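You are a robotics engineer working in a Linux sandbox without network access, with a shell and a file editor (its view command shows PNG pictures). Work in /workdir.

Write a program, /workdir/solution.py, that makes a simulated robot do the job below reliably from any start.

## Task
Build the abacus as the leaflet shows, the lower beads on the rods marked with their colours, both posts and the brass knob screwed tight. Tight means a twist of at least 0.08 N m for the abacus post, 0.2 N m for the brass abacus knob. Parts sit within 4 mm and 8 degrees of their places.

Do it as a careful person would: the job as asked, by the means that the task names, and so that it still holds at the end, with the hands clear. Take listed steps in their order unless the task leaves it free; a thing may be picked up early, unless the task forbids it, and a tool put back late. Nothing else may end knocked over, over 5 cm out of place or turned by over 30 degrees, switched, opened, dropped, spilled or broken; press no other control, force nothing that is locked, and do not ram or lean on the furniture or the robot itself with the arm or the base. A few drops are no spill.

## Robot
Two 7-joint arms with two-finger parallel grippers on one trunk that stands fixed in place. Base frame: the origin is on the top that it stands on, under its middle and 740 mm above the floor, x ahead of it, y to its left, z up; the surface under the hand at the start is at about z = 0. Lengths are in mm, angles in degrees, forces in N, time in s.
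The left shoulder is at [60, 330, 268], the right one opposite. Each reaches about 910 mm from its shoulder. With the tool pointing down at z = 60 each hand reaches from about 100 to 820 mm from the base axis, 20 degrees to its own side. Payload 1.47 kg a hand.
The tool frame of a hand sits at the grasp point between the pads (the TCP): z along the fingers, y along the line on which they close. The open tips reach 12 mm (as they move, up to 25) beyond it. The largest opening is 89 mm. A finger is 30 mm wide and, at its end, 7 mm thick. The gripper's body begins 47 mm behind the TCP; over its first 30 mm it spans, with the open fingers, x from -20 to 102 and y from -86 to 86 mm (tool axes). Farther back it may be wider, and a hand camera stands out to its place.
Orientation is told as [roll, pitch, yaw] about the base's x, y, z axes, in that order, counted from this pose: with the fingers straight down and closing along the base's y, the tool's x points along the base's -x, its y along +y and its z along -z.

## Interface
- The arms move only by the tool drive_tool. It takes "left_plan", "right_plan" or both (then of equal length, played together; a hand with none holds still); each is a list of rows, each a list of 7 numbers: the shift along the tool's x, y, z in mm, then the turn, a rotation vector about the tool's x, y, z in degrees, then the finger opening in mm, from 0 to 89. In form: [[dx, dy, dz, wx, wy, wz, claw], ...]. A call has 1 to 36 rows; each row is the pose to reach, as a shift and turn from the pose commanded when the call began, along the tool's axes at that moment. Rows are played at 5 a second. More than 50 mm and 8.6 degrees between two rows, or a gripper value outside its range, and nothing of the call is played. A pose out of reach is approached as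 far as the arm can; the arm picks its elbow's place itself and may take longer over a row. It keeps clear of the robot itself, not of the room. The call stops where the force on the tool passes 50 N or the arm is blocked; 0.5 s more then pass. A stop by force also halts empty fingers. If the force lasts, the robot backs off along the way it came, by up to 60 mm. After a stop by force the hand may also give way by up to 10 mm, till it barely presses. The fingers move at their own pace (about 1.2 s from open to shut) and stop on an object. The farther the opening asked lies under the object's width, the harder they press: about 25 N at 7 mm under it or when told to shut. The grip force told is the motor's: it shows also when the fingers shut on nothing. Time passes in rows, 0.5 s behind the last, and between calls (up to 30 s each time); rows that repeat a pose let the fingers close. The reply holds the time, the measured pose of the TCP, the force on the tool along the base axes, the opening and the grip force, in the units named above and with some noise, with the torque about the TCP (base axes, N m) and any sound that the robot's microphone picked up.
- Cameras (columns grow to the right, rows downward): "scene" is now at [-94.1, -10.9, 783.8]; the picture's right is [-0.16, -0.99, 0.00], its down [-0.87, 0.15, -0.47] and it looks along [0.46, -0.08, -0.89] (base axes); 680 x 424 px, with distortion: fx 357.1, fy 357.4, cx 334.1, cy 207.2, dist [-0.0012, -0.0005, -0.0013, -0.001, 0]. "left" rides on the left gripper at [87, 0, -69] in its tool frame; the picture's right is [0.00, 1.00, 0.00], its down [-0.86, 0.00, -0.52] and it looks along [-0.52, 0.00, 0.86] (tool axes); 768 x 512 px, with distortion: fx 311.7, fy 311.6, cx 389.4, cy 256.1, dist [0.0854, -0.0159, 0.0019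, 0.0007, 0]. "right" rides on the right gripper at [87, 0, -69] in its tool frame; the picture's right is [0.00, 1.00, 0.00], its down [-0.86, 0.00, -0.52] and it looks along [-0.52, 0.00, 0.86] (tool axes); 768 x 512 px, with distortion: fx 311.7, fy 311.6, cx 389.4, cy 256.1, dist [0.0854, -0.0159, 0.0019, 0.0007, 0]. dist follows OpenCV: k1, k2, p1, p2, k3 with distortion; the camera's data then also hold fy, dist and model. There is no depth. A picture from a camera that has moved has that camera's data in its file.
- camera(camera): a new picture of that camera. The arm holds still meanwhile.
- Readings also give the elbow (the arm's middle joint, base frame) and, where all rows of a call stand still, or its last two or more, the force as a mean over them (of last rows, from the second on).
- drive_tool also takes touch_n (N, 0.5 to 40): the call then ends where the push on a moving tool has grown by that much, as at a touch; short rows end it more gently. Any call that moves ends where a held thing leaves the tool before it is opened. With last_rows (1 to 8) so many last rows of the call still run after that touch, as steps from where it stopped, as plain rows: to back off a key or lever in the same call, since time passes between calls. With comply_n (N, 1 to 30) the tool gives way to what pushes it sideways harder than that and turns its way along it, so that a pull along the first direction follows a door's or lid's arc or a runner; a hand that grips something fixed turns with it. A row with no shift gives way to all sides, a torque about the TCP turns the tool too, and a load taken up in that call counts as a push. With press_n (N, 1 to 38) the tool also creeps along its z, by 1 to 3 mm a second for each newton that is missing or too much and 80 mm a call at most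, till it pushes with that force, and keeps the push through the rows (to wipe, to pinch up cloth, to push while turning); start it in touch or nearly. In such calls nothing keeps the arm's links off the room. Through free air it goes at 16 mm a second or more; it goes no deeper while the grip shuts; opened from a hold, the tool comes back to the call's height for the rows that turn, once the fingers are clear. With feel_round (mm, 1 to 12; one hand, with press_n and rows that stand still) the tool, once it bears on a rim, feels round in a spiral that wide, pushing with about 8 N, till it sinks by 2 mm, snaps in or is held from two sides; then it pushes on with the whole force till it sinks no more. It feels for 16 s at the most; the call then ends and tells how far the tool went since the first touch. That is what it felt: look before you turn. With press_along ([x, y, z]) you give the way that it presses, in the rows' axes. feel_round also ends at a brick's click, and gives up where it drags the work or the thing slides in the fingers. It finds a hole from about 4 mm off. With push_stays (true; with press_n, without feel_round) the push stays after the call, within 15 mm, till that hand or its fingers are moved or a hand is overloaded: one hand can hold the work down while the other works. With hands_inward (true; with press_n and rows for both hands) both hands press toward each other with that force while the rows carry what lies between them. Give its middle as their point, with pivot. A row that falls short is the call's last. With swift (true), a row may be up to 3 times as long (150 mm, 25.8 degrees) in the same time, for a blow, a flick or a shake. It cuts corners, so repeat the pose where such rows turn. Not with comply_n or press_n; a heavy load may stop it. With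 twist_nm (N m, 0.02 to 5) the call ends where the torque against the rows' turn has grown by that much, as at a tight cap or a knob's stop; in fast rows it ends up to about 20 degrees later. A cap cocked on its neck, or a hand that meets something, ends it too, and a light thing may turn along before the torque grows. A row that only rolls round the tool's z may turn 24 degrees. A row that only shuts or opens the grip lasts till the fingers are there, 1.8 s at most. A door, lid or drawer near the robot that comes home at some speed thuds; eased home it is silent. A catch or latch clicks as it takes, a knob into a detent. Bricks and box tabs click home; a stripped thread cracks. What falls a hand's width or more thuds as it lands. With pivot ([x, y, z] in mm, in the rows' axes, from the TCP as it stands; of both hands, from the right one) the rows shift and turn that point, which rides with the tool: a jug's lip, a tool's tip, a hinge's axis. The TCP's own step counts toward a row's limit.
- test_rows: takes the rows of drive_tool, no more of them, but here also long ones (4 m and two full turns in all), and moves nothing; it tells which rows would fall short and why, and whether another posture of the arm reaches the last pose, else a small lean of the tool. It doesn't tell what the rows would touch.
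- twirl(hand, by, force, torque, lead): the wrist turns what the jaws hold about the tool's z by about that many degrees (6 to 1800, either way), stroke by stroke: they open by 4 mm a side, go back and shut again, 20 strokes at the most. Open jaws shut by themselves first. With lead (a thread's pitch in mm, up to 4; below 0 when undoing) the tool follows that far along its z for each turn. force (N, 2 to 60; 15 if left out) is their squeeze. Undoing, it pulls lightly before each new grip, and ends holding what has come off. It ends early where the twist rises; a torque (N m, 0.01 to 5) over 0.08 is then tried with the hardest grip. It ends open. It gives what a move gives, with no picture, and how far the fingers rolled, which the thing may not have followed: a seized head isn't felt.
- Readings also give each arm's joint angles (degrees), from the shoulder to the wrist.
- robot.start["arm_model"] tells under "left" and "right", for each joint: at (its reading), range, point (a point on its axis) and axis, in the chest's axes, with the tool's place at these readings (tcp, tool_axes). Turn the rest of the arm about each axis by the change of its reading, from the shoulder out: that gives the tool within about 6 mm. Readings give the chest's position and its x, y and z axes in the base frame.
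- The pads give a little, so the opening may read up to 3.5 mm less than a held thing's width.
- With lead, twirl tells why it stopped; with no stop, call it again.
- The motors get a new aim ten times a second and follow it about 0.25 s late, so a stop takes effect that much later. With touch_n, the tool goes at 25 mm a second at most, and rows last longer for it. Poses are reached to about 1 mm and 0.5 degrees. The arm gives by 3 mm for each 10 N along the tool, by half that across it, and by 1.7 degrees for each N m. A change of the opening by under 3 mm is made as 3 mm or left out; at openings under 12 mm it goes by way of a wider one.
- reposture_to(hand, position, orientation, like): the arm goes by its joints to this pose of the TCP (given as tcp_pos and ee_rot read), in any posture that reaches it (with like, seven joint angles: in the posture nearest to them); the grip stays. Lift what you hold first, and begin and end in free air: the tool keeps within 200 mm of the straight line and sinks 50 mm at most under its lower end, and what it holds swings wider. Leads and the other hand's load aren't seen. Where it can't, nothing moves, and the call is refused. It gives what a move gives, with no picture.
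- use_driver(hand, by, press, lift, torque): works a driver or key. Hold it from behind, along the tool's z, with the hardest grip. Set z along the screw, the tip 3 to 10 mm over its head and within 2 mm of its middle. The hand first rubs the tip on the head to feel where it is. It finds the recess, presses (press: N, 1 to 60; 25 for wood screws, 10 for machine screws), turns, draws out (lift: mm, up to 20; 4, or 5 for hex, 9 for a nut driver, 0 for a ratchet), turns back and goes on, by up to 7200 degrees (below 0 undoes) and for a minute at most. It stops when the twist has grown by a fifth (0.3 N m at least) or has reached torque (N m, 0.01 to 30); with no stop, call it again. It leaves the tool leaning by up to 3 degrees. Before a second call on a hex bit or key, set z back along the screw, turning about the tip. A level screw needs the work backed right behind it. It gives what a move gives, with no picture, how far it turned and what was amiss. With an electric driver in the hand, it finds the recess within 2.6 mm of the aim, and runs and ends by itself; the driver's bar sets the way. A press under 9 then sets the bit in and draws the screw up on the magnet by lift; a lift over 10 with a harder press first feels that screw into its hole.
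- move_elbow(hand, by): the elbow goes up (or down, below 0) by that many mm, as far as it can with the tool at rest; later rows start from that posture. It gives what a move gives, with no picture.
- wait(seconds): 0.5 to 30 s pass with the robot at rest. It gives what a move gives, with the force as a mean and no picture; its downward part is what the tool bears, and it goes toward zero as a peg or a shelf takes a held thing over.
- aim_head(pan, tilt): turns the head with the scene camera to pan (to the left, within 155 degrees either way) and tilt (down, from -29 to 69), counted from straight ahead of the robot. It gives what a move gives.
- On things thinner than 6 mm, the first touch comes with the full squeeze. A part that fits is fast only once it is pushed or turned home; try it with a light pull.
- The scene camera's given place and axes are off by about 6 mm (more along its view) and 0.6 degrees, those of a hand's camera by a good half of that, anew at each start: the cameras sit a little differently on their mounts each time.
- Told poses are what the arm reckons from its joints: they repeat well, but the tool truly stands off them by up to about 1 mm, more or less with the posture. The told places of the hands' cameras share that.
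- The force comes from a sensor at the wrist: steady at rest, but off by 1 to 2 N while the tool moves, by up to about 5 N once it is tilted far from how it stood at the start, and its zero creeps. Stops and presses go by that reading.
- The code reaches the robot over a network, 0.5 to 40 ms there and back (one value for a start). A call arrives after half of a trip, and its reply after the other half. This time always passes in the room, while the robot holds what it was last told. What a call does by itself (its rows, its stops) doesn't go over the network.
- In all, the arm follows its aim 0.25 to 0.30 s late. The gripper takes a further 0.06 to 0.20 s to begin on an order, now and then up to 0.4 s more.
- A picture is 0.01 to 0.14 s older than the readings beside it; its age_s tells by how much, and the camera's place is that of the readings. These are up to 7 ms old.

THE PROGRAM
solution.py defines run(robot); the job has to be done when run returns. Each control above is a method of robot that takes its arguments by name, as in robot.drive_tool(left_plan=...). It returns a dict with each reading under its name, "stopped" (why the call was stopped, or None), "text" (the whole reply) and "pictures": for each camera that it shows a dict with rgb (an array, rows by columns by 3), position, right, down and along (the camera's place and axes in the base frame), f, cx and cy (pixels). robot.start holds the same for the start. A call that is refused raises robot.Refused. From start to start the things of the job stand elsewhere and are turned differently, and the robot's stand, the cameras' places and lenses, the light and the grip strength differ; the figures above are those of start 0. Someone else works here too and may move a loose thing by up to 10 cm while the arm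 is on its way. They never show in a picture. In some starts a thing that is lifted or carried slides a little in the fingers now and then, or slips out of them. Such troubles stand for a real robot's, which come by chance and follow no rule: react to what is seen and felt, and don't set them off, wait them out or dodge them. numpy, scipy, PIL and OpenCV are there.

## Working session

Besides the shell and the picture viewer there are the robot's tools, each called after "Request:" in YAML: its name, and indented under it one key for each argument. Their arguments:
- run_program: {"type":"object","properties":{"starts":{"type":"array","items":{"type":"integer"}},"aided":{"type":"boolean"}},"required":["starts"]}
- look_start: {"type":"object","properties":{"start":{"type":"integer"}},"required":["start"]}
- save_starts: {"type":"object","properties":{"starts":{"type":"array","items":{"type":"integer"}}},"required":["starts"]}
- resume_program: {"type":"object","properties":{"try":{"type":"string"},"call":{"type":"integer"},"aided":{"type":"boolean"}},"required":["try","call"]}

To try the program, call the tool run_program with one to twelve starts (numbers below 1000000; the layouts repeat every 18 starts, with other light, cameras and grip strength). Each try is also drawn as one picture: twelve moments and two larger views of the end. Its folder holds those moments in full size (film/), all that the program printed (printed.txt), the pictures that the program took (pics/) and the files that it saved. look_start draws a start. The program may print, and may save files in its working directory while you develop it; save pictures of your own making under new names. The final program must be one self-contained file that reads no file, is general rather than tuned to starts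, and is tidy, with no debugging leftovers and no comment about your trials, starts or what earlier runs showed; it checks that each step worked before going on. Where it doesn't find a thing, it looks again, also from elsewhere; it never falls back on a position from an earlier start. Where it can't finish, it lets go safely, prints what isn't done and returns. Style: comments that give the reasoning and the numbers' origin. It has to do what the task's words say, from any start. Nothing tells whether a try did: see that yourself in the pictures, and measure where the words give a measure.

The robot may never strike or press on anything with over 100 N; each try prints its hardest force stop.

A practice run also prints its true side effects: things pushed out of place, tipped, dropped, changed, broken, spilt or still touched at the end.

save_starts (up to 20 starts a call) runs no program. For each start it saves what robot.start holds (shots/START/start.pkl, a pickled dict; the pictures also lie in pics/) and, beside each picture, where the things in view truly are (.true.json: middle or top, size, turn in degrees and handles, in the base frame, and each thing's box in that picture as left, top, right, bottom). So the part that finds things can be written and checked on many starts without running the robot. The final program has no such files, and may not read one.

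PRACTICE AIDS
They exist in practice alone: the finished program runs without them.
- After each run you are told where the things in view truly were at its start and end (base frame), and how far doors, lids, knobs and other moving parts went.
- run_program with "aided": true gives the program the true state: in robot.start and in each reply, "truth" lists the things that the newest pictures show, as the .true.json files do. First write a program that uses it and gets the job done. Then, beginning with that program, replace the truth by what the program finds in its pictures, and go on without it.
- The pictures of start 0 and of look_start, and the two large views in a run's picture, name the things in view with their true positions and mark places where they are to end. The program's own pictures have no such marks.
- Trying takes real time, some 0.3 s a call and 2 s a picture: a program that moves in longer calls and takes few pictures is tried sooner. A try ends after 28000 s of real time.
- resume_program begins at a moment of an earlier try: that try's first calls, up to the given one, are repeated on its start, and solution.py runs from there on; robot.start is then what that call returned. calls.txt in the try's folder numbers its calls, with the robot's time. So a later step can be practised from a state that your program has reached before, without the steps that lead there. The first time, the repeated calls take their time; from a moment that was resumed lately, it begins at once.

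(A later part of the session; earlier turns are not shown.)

View /workdir/tmp/o.png

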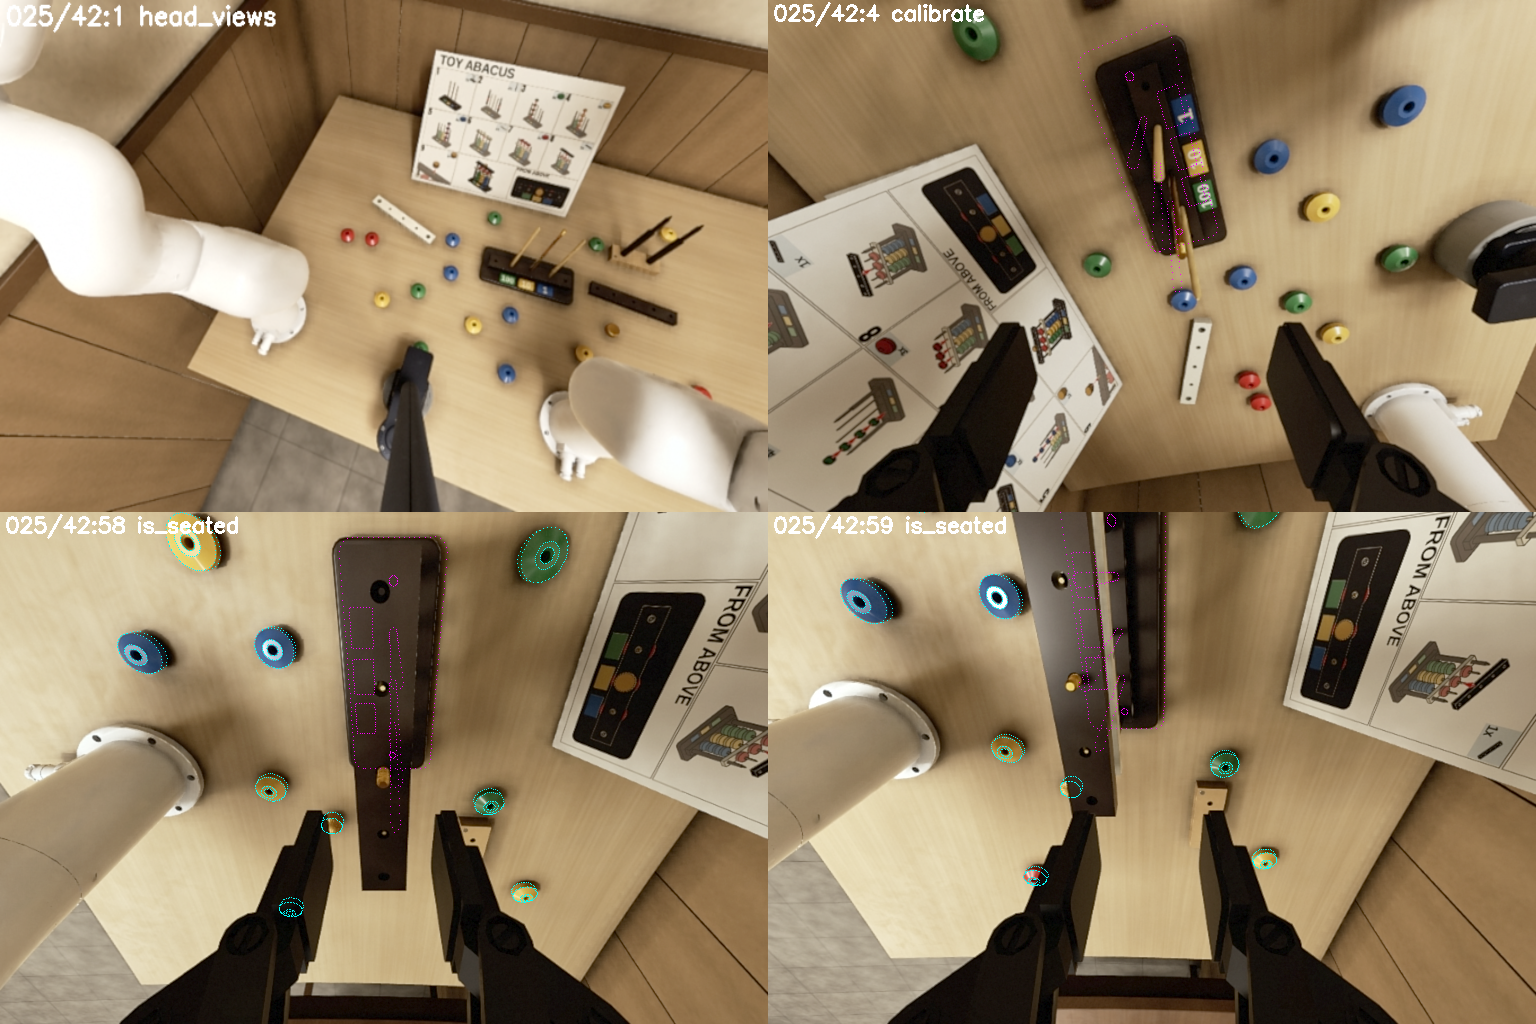

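```bash
cd /workdir && ls src runs | head -80 && wc -l src/* && cat mk.sh && cat src/e_job.py
```

```text
runs:
002_start1
003_start0
004_start0
005_start0
006_start0
007_start13
007_start8
007_start9
008_start0
008_start18
009_start12
009_start13
009_start17
009_start2
009_start3
009_start5
009_start8
009_start9
010_start0
010_start11
011_start11
012_start0
012_start11
013_start0
013_start1
013_start11
013_start3
013_start4
013_start5
014_start1
014_start10
014_start11
014_start13
014_start2
014_start3
014_start4
014_start5
014_start6
014_start7
014_start8
014_start9
015_start4
016_start9
017_start9
018_start9
019_start0
019_start12
019_start13
019_start14
019_start15
019_start17
019_start2
019_start4
019_start5
019_start7
019_start8
019_start9
020_start12
020_start16
020_start19
020_start21
020_start22
020_start23
020_start24
020_start27
020_start28
020_start29
020_start7
020_start8
021_start9
022_start0
022_start13
022_start17
022_start2
022_start3
022_start9
023_start0
023_start13
023_start17
  146 src/a_geom.py
  116 src/b2_parts.py
  184 src/b_vision.py
  202 src/c2_bench.py
  120 src/c_arm.py
  289 src/d_hand.py
  582 src/e_job.py
 1639 total
#!/bin/bash
# mk.sh dev | final
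cd /workdir
cat src/a_geom.py src/b_vision.py src/b2_parts.py src/c_arm.py > solution.py; echo >> solution.py; echo >> solution.py
cat src/c2_bench.py src/d_hand.py src/e_job.py >> solution.py
[ "$1" = dev ] && cat dev/logwrap.py $2 >> solution.py
python3 -c "import ast;ast.parse(open('solution.py').read())"; wc -l solution.py

# --------------------------------------------------------------------------------------- job

class Unfinished(Exception):
    """Something that the job needs is not to be found or not to be done."""


# Heights of a part's underside over the table while it goes on.  meet: it may first touch.
# home: below this it is on.  bottom: the tool goes no further.  Beads and the beam are let go
# where the palm is still 10 above the brass rod; they slide the rest of the way.
# play: how far off the part still finds its way on.
Fitting = namedtuple('Fitting', 'meet home bottom play')
FITTINGS = dict.fromkeys(COLOURS, Fitting(206, 176, 144, 2.))
FITTINGS['beam'] = Fitting(206, 165, 144, .5)                   # shoulders at 194 and 179 can catch it
FITTINGS['rail'] = Fitting(206, RAIL_SEAT + 7, RAIL_SEAT - 5, .5)   # it may have slid by a few mm in the fingers
FITTINGS['post'] = Fitting(STRIP_TOP, STRIP_TOP - 3.3, POST_SEAT, 1.)       # a thread starts about 5.5 below the rim
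FITTINGS['knob'] = Fitting(206, 203.3, KNOB_SEAT, 1.)

# turn: degrees from a thread's start to its seat.  twists: what the last strokes try for, in N m.
# They lie above the task's figures by more than the sensor's noise of 0.02, and fall where the pads slip.
Thread = namedtuple('Thread', 'turn twists')
THREADS = {'post': Thread(1450, (.14, .14, .13, .12, .11)), 'knob': Thread(2150, (.29, .29, .27, .25, .23))}
SHAFT_DEPTH = 33.5      # so far below the grip on a post's neck, the tips reach 6 down its shaft and the palm clears the rods

# Shifts to try in a part's axes, in units of its play.  Its place is less certain along the pads (x).
SEARCH = np.array(sorted(((1.6 * x + .8 * abs(y), 1.4 * y) for x in range(-3, 4) for y in (-1, 0, 1)),
                         key=lambda shift: np.hypot(shift[0], 1.8 * shift[1]))[:15])

SWIVELS = (0, -30, 30, -60, 60)
ABOVE_RODS = 228
FINGER_ROOM = 7         # between an open finger and the part that it goes down beside
CLOSE_LOOK = 60         # the last look at a part is from this far before the grip

# Grips as the tool's yaw, its tilt and its shift along the pads.  From a ready one the part can be
# mounted.  An awkward one, for a part close to something tall, only serves to bring it to a better place.
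ALL_ROUND, EITHER_WAY = range(0, 360, 15), (0, 180)
LEANS = [(0, 0), (-15, 0), (-26, 0), (-32, -6), (-32, -11), (20, 0), (35, 0), (50, 0), (50, 5), (65, 0)]
READY = dict.fromkeys(SHAPES, [(yaw, 0, 0) for yaw in ALL_ROUND])
AWKWARD = dict.fromkeys(SHAPES, [(yaw, *lean) for yaw in ALL_ROUND for lean in LEANS])
READY.update(dict.fromkeys(BARS, [(yaw, 0, 0) for yaw in EITHER_WAY]))
AWKWARD.update(dict.fromkeys(BARS, list(itertools.product(EITHER_WAY, (0, -26, 35, 50), (0, -40, 40, -75, 75)))))
AWKWARD['post'] = READY['post']
READY['fallen'] = [(0, 50, 0)]      # once the post is upright, the tool leans by the other 40 degrees
AWKWARD['fallen'] = list(itertools.product(EITHER_WAY, (0, -15, -26, 20, 35, 50), (0, -25, 25, -50, 50, -65, 65)))


def grip_pose(kind, yaw=0, tilt=0, shift=0):
    """The tool in a part's axes.  A tilted finger dips with one corner, so it takes the part there."""
    a = np.radians(tilt)
    depth = 8 / (np.cos(a) + abs(np.sin(a)))
    contact = [-np.sign(tilt) * (15 - depth), 0, 24.5 - depth]
    R = DOWN @ rot(y=tilt)
    return flat(0, 0, yaw) @ Pose([shift, 0, SHAPES[kind].hold - 16.5] - R @ contact, R)


def ready_held(kind):
    """A part as it sits in a ready grip."""
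    return Part(kind, grip_pose(kind, *READY[kind][0]).inv())


def cheapest(ways):
    return min(ways, key=lambda way: way.cost, default=None)


class Job:
    def __init__(self, robot):
        self.rig = Rig(robot)
        self.bench, self.hands = self.rig.bench, self.rig.hands
        self.todo = None        # (kind, seat in the base's axes) of what is still to be mounted
        self.refused = []       # grips on the present part that came to nothing
        self.post_lost = False  # whether a post has left the fingers, and may lie on the table

    # ---- looking

    def observe(self, view, around=None, target=None):
        kinds = {kind for kind, _ in self.todo}
        # From one view a standing post can pass for a lying one, so those in the stand are used up first.
        if self.post_lost and 'post' in kinds and not any(x.kind == 'post' and x.evidence > 1 for x in self.bench.loose):
            kinds.add('fallen')
        self.bench.loose = [part for part in self.bench.loose if part.kind in kinds]
        return self.bench.observe(view, sorted(kinds), around, target)

    def head_views(self):
        for hand in self.hands:
            hand.travel(LOOKOUT)
        for pan in (20, -20):
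            self.rig.call('aim_head', pan=pan, tilt=62)
            yield self.rig.picture()

    def hand_views(self):
        """From high up, all round each arm; then from further out and from between the arms."""
        for posture in (LOOKOUT, [0, 15, 0, 65, 0, 100, 0], [50, 0, 0, 90, 0, 90, 0]):
            for hand in self.hands:
                hand.other.travel(PARK)
                inward = -np.sign(hand.chain.shoulder[1]) * hand.chain.axes[0, 2]
                for roll in (-120, 0, 120):
                    with contextlib.suppress(Setback):
                        hand.travel(np.r_[inward * posture[0], posture[1:6], roll])
                        yield self.rig.picture(hand)

    def search(self, what, found):
        """Looks from ever more places until a view satisfies found."""
        if not any(map(found, itertools.chain(self.head_views(), self.hand_views()))):
            raise Unfinished(f'{what} is not to be found')

    def calibrate(self, hand):
        """Finds the camera's true place on the tool; returns the views.

        While the hand points at the base and rolls, the mount's error turns with it and the base
        does not.  A hand that does not reach over the base leans towards it.
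        """
        way = self.bench.base.p - hand.chain.shoulder
        facing = rot(z=np.degrees(np.arctan2(way[1], way[0])))
        q, reached = hand.chain.solve([backed(Pose(self.bench.base.p, facing @ rot(y=-lean) @ rot(x=180)), distance)
                                       for lean, distance in ((0, 290), (15, 290), (30, 300), (45, 340), (50, 450))])
        if not reached.any():
            return []
        hand.other.travel(PARK)
        views = []
        for roll in (-135, -45, 45, 135):
            hand.travel(np.r_[q[reached][0, :6], roll])
            views.append(self.rig.picture(hand))
        if not self.bench.find_base(views[-1]):
            raise Setback('the base is not under the hand')
        base, mount = self.bench.base, hand.mount
        for pieces, reach in ((PLATE_PIECES, 10), (PLATE_PIECES + ROD_PIECES, 5), (PLATE_PIECES + ROD_PIECES, 3)):
            base, support, step = fit(pieces, base, views, [5, 5, 0, 0, 0, 3], reach, [4, 4, 8, .5, .5, .3])
            mount = mount.nudged(step)
            for view in views:
                view.pose, view.error = view.pose.nudged(step), .5
        alone = [fit(pieces, base, [view], ON_TABLE, 3) for view in views]
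        if support < .5 or not all(base.near(pose, 1, 1) and share > .3 for pose, share, _ in alone):
            raise Setback('the views of the base disagree')
        self.bench.base, hand.mount, hand.error = base, mount, .5
        return views

    def survey(self):
        """Finds the room, the base and the parts, and lists the leaflet's steps."""
        views = list(self.head_views())
        self.bench.find_room(views)
        close = []
        for hand in self.hands:
            for _ in range(3):
                if not any(map(self.bench.find_base, views if not close else close[-1:])):
                    self.search('the base', self.bench.find_base)
                try:
                    close += self.calibrate(hand)
                    break
                except Setback:
                    views, close = list(self.head_views()), []
        if not close:
            raise Unfinished('no hand gets a good look at the base')
        self.todo = [('post', flat(x, 0, z=POST_SEAT)) for x in POST_HOLES]
        for colour, x in zip(self.bench.label_colours(close), RODS):
            self.todo += [(colour, flat(x, 0, z=STRIP_TOP + k * BEAD_HEIGHT)) for k in range(4)]
        self.todo += [('beam', flat(0, 0, z=BEAM_SEAT))] + [('red', flat(x, 0, z=BEAM_SEAT + 12)) for x in RODS]
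        self.todo += [('rail', flat(0, 0, z=RAIL_SEAT)), ('knob', flat(0, 0, z=KNOB_SEAT))]
        for view in views + close:
            self.observe(view)

    # ---- fetching

    def grips(self, hand, part, choices, swivels):
        """The ways to grip a part.  Its sight from the camera must be free for the last look."""
        goals, costs = [], []
        for yaw, tilt, shift in choices[part.kind]:
            goal = part.pose @ grip_pose(part.kind, yaw, tilt, shift)
            if not any(goal.near(x, 4, 5) for x in self.refused):
                goals.append(goal)
                costs.append(abs(tilt) / 2 + abs(shift) * 36 / part.shape.stencil[0]
                             + 30 * sum(goal.near(x, 30, 25) for x in self.refused))
        if not goals:
            return []
        room = self.bench.obstacles(but=part)
        ways = hand.approaches(goals, costs, hand_balls(part.shape.width + 2 * FINGER_ROOM), room, swivels=swivels)
        screens = Solids(self.bench.trunk(8).items + self.bench.abacus(8).items + self.bench.furniture(0).items)
        seen = part.pose((part.shape.hold - 12) * UP)
        return [way._replace(cost=way.cost + 25 * sum(screens.hide(backed(way.goal, back)(MOUNT.p), seen)
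                                                      for back in (CLOSE_LOOK, way.length)))
                for way in sorted(ways, key=lambda way: way.cost)[:16]]

    def best_grip(self, builders):
        """The part and the way to grip it: ready in a hand that can mount it, else anyhow.

        builders: for each kind of part that would do, the hands that can mount it.
        """
        for choices, swivels in ((READY, [0]), (READY, SWIVELS), (AWKWARD, SWIVELS)):
            found = [(way.cost + 12 / (.3 + part.evidence), part, way)
                     for part in self.bench.loose if part.kind in builders
                     for hand in (builders[part.kind] if choices is READY else self.hands)
                     for way in self.grips(hand, part, choices, swivels)]
            if found:
                return min(found, key=lambda x: x[0])[1:]
        return None, None

    def pick(self, kind, builders):
        """Goes to a part, looks from high and from close by, grips and lifts it; returns the hand."""
        shown = []
        for _ in range(14):
            part, way = self.best_grip(builders)
            if part is None:        # what was given up on gets another chance
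                self.refused, self.bench.mirages = self.refused[-2:], []
                for other in self.bench.loose:
                    other.votes.clear()
                self.search(f'a {kind} part within reach', lambda view: self.observe(view) and self.best_grip(builders)[0])
                shown = []
                continue
            hand, high, low = way.hand, backed(way.goal, way.length), backed(way.goal, CLOSE_LOOK)
            if part in shown and hand.pose.near(low, 20, 20):
                if self.grasp(part, way):
                    return hand
                continue
            hand.other.travel(PARK)
            hand.set_claw(part.shape.width + 2 * FINGER_ROOM)
            on_its_way = part in shown and any(hand.pose.near(x, 70, 50) for x in (high, low))
            try:    # from high up a post shows only its end
                hand.go(low if on_its_way or part.kind == 'post' else high, way.q, part)
            except Setback as setback:
                print('Trying another grip:', setback)
                self.refused.append(way.goal)
                continue
            hand.exit = high
            shown = self.observe(self.rig.picture(hand), part.pose.p, part)
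            if part not in shown:
                self.refused.append(way.goal)
                self.bench.mirages.append(part)
                self.bench.loose = [x for x in self.bench.loose if x is not part]
        raise Setback(f'no grip on a {kind} part')

    def sight(self, part, way):
        """Seen end-on, a post is placed well only across the line of sight: looks from two sides."""
        hand, low = way.hand, backed(way.goal, CLOSE_LOOK)
        views = [self.rig.picture(hand)]
        aside = hand.first_clear([low @ flat(0, 0, roll) for roll in (90, -90, 60, -60, 30, -30)], hand.q, part)
        if aside is not None:
            hand.line(aside)
            views.append(self.rig.picture(hand))
            hand.line(low)
        before, part.pose = part.pose, part.shape.fit(part.pose, views, [3, 3, 0, 0, 0, 0], 8)[0]
        return way._replace(goal=way.goal.moved(part.pose.p - before.p))

    def grasp(self, part, way):
        if part.kind == 'post':
            way = self.sight(part, way)
        hand = way.hand
        path = backed(way.goal, 45), way.goal
        self.refused.append(way.goal)       # should this fail, another grip is to be tried
        if 'fall short: row' in self.rig.robot.test_rows(**hand.plan(hand.rows(path, 45)))['text']:
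            return False
        hand.feel(*path, step=5)
        if not hand.pose.near(way.goal, 3, 3):
            raise Setback('the fingers met something on their way down')
        miss = hand.pose.inv()(way.goal.p) * [1, 0, 1]      # closing centres the part along y
< truncated lines 350-386 >
...d(way.goal, way.length)
            hand.go(high, way.q)
            hand.exit = high
            self.observe(hand.past_load(self.rig.picture(hand)), way.goal.p)
            if hand.clearance(way.q, bulk, self.bench.obstacles())[0] > 0:
                hand.line(backed(way.goal, 30))
                hand.feel(way.goal, step=3)
                rest = hand.pose @ part.pose
                if rest.p[2] > spots[0][2] + 8:
                    raise Setback(f'the {part.kind} part meets something where it is to be put down')
                self.bench.loose.append(Part(part.kind, flat(*rest.p[:2], rest.yaw, spots[0][2]), 3, 2))
                return self.let_go(hand)
        raise Setback(f'no room to put the {part.kind} part down')

    @staticmethod
    def let_go(hand):
        hand.set_claw(hand.held.shape.width + 9)
        hand.held = None
        hand.leave()

    # ---- mounting

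    def placing(self, hand, kind, seat, held):
        """The best way down to a seat, for a part that has this pose in the tool's axes."""
        # Fingers close across the row, clear of the neighbours.  Screwed parts stand higher, and
        # are seen best from before the row.  The camera should be on the side of the labels.
        bottom, screwed = FITTINGS[kind].bottom + 6, kind in THREADS
        yaws = np.add.outer([0, 180], [0] if kind in BARS else [-34, -17, 0, 17, 34]).ravel() + 90 * screwed
        goals = [self.bench.base @ flat(seat.p[0], 0, yaw, bottom) @ held.inv() for yaw in yaws]
        length = max(30 * int(np.ceil((ABOVE_RODS - bottom) / 30)), 30)
        ways = hand.approaches(goals, -6 * np.sin(np.radians(yaws)), hand_balls(SHAPES[kind].width + 9),
                               self.bench.obstacles(), min(length, 120), length)
        return cheapest(way for way in ways if not screwed or hand.roll(way.q) < 30)    # room for the first turn

    @staticmethod
    def find_in_hand(hand, view):
        """Sees how the part sits in the fingers.  Where the view is poor, the grip stands as it was planned."""
        part = hand.held
        post = part.kind == 'post'      # the fingers hide most of it
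        lines, free = POST_LINES if post else part.shape.lines, [3, .3 if post else 1, 3, 0, 1, 0]
        pose, support = part.shape.fit(hand.pose @ part.pose, [view], [.4, .3, .7, 0, .05, 0] if post else free, 14)
        if support < .4:
            pose = hand.pose @ part.pose
        # Between flat pads it can only have slid along them or swung about the closing line.
        slips = [Pose([x, 0, z]) for x, z in itertools.product(np.linspace(-7.5, 7.5, 7), repeat=2)]
        slips += [Pose(R=rot(y=angle)) for angle in (-8, -4, 4, 8)]
        slipped, support = best_fit(lines, [hand.pose @ slip @ part.pose for slip in slips], [view], free, 5)
        if not slipped.near(pose, 1.5, 1.5) and support > max(.4, fit(lines, pose, [view], np.zeros(6), 2)[1] + .12):
            pose = slipped
        part.pose = hand.pose.inv() @ pose

    def measure(self, hand, confirmed):
        """Looks at the held part and at the base; returns whether the base kept its place.

        confirmed: other views have just found the base, so this one need not.
        """
        view, before = self.rig.picture(hand), self.bench.base
        if not hand.holds():
            raise Setback(f'the {hand.held.kind} part has left the fingers')
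        self.find_in_hand(hand, view)
        if not (self.bench.find_base(hand.past_load(view)) or confirmed):
            self.search('the base', self.bench.find_base)
            return False
        return before.near(self.bench.base, 10, 8)

    def aim(self, hand, kind, seat):
        """Brings the held part over its seat and measures; returns its yaw in the base's axes."""
        for attempt in range(4):
            way = self.placing(hand, kind, seat, hand.held.upright)
            if way is None:
                raise Setback(f'no way down to the seat of the {kind} part')
            yaw = (self.bench.base.inv() @ way.goal @ hand.held.upright).yaw
            stations = [backed(way.goal, way.length)]
            if kind == 'post':          # once more from lower down, where it still shows against the table
                stations.append(backed(way.goal, 105))
            elif kind in BARS:          # it hides the base from the camera unless held aside
                across = self.bench.base.R[:, 1] * (-1) ** attempt
                aside = [stations[0].moved(across * y) for y in (-130, 130, -100, 100, -70, 70)]
                stations = [hand.first_clear(aside, way.q) or stations[0]]
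            for station in stations:
                hand.go(station, way.q)
                hand.exit = stations[0]
                if not self.measure(hand, confirmed=attempt > 1):
                    break
            else:
                return yaw
        raise Setback('the base keeps moving')

    @staticmethod
    def ease_down(hand, unloaded):
        """Frees a bar that has caught on a shoulder of a rod or a post; returns whether it is on.

        It has 1 of play above the shoulder and .5 below.  It steps the way that the rods push it, or else feels round.
        """
        fitting = FITTINGS[hand.held.kind]
        for angle in range(0, 1400, 140):
            hand.line(hand.order.moved(2.5 * UP))
            push = (hand.reading('force') - unloaded) * [1, 1, 0]
            hand.line(hand.order.moved(push / norm(push) if norm(push) > .9 else .7 * rot(z=angle)[0]))
            hand.feel(hand.order.moved((fitting.bottom - hand.underside()) * UP), step=2.5)
            if hand.underside() < fitting.home:
                return True
        return False

    def insert(self, hand, kind, seat, yaw):
        """Lowers the part until it is on.  What meets a rim is tried a little aside."""
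        meet, home, bottom, play = FITTINGS[kind]
        held = hand.held.upright
        if kind in BARS:        # it comes from aside, level over the rods
            hand.line(self.bench.base @ flat(seat.p[0], 0, yaw, ABOVE_RODS + 4) @ held.inv())
        for shift in play * SEARCH[:5 if kind in COLOURS else None]:
            aim = self.bench.base @ flat(seat.p[0], 0, yaw) @ flat(*shift)
            hand.line(aim.moved((meet + 10) * UP) @ held.inv())
            unloaded = hand.reading('force')
            for height in (meet + 4, bottom):       # the wrist's slight tilt, as measured, is made up for
                if hand.feel(Pose(aim(height * UP) - hand.pose.R @ held.p, hand.order.R),
                             step=4 if kind in COLOURS + ('beam',) else 2.5, touch=10 if kind in COLOURS else 5):
                    break
            if not hand.holds():
                raise Setback(f'the {kind} part has left the fingers')
            if hand.underside() < home:
                return
            if kind in BARS and hand.underside() < meet - 6 and self.ease_down(hand, unloaded):
                return
            hand.line(hand.order.moved(2.5 * UP))
            if kind in THREADS and hand.reading('force')[2] < unloaded[2] - 2:      # its thread has taken hold
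                return hand.line(hand.order.moved(-2.5 * UP))
            hand.line(hand.order.moved((meet + 10 - hand.underside()) * UP))
        raise Setback(f'the {kind} part does not go on')

    def straddle(self, hand, kind, seat, roll):
        """Rolls the open fingers round a started part and centres them on its axis."""
        hand.roll_to(roll)
        axis = flat(*self.bench.base(seat.p)[:2], hand.pose.yaw + 180, seat.p[2] + 2)
        hand.line(axis @ grip_pose(kind))

    def clinch(self, hand, kind, seat):
        """The last strokes; returns whether one of them met the full twist.

        The pads would slip on a post's neck, so the tips take its shaft: from across the row,
        with the camera turned away from the rods as far as the wrist allows.
        """
        depth, roll = 0, 0
        if kind == 'post':
            outward = self.bench.base.yaw + 180 * (seat.p[0] < 0)
            depth, roll = SHAFT_DEPTH, (hand.roll(hand.q) + hand.pose.yaw - outward + 180) % 360 - 180
            roll, hand.claw = np.clip(roll, -145, 145), 25
        self.straddle(hand, kind, seat, roll)
        above, tight = hand.order, False
        if not (depth and hand.feel(backed(above, -depth), step=3)):
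            for twist in THREADS[kind].twists:
                hand.roll_to(roll - 15)
                tight = hand.wrench(30, twist)
                if tight:
                    break
        hand.line(Pose(above.p, hand.order.R))
        return tight

    def tighten(self, hand, kind, seat):
        """Runs the thread (pitch 1) down with a light grip.  A stop that comes too early is not forced."""
        turned, turn = 120, THREADS[kind].turn
        for _ in range(turn // 220 + 6):
            self.straddle(hand, kind, seat, -110)       # nearer to the wrist's stops the elbow would swing aside
            stuck = hand.twirl(by=220, torque=.06, lead=1)
            turned += self.rig.readings['fingers rolled']
            if turned > turn * (.7 if stuck else 1.15) and self.clinch(hand, kind, seat):
                return hand.leave()
        raise Setback(f'the {kind} does not get tight')

    def unscrew(self, hand, kind, seat):
        """Takes a started part off its seat again, and holds it."""
        with contextlib.suppress(Setback):
            hand.line(backed(hand.pose, max(seat.p[2] + SHAPES[kind].hold - hand.pose.p[2], 0)))
            for _ in range(THREADS[kind].turn // 220 + 6):
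                self.straddle(hand, kind, seat, 110)
                if 'come off' in hand.twirl(by=-220, force=60, lead=-1):
                    hand.claw, hand.held = 0, ready_held(kind)
                    return
        raise Unfinished(f'the {kind} neither gets tight nor comes off')

    def screw(self, hand, kind, seat):
        """Starts the thread about the part's own axis, as it sits in the fingers, and turns it tight."""
        sideways = hand.held.kind == 'fallen'       # the hand then has room for a short turn only
        axis = Pose(self.bench.base(seat.p))
        try:
            hand.line(*[axis @ flat(0, 0, -angle, -angle / 240) @ axis.inv() @ hand.order
                        for angle in range(15, 31 if sideways else 121, 15)])
        except Setback as setback:      # the strokes that follow show whether the thread has taken
            print('The first turn was cut short:', setback)
        hand.set_claw(hand.held.shape.width + 8)
        hand.held = None
        if sideways:
            hand.leave()
            way = self.placing(hand, kind, seat, ready_held(kind).pose)
            hand.go(backed(way.goal, way.length), way.q)
            hand.exit = hand.order
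            hand.line(backed(way.goal, 45))
            hand.feel(way.goal, step=5)
        try:
            self.tighten(hand, kind, seat)
        except Setback:
            self.unscrew(hand, kind, seat)
            raise

    def is_seated(self, hand, kind, seat):
        """Whether the part's outline is seen on its seat, better than a bead's height above or below."""
        for shift in ((0, 0, 0), (-40, 40, -30), (-40, -40, -30)):
            station = hand.first_clear([hand.pose @ Pose(shift)], hand.q)
            if station:
                hand.go(station, hand.q)
            view = self.rig.picture(hand)
            self.bench.find_base(view.behind([(kind, self.bench.base @ seat)]))
            there, *beside = (fit(SHAPES[kind].lines, self.bench.base @ seat.moved(rise * UP), [view],
                                  [.7, .7, 1, 0, 0, .3], 3)[1] for rise in (0, BEAD_HEIGHT, -BEAD_HEIGHT))
            if there > max(.45, max(beside) + .08):
                return True
        return False

    def fetch(self, kind, seat, afresh):
        """Gets a part ready into a hand that can mount it, if need be by way of the table."""
        able = [hand for hand in self.hands if hand.error < 1 and self.placing(hand, kind, seat, ready_held(kind).pose)]
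        if not able:
            raise Unfinished(f'no hand reaches the seat of the {kind} part')
        builders = {kind: able}
        if kind == 'post':
            builders['fallen'] = [x for x in able if self.placing(x, kind, seat, ready_held('fallen').upright)] or able
        hand = next((hand for hand in self.hands if hand.held), None)
        if hand and afresh:
            self.put_down(hand, builders[hand.held.kind])
        for _ in range(3):
            if not (hand and hand.held):
                hand = self.pick(kind, builders)
            held = hand.held
            if hand in builders[held.kind] and held.pose.near(ready_held(held.kind).pose, 25 if kind == 'post' else 12, 12):
                return hand
            self.put_down(hand, builders[held.kind])
        raise Setback(f'no ready grip on the {kind} part')

    def mount(self, kind, seat, afresh):
        hand = self.fetch(kind, seat, afresh)
        self.insert(hand, kind, seat, self.aim(hand, kind, seat))
        if kind in THREADS:
            return self.screw(hand, kind, seat)
        self.let_go(hand)
        if not self.is_seated(hand, kind, seat):
            raise Setback(f'the {kind} part is not on its seat')

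    def recover(self):
        """After a setback: backs out, opens empty fingers and looks at what lies below."""
        for hand in self.hands:
            busy = hand.held or hand.exit
            if hand.held and not hand.holds():
                self.post_lost |= hand.held.kind == 'post'
                hand.set_claw(hand.held.shape.width + 9)
                hand.held = None
            hand.leave()
            if busy and not hand.held:
                self.observe(self.rig.picture(hand))

    def build(self):
        self.survey()
        while self.todo:
            for attempt in range(9):
                try:
                    self.recover()
                    self.mount(*self.todo[0], afresh=attempt % 3 == 2)
                    break
                except Setback as setback:
                    print('Trying again:', setback)
            else:
                raise Unfinished(f'the {self.todo[0][0]} part defies every attempt')
            self.bench.built.append(self.todo.pop(0))
            self.refused, self.bench.mirages = [], []

    def withdraw(self):
        with contextlib.suppress(Setback):
            for hand in self.hands:
                if hand.holds():
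                    self.put_down(hand, [hand])
        for hand in self.hands:
            with contextlib.suppress(Setback):
                hand.travel(PARK)


def run(robot):
    job = Job(robot)
    try:
        job.build()
        print('The abacus is built.')
    except (Unfinished, Setback) as reason:
        left = 'everything' if job.todo is None else ', '.join(kind for kind, _ in job.todo)
        print(f'Stopped: {reason}. Not mounted: {left}.')
    job.withdraw()
```

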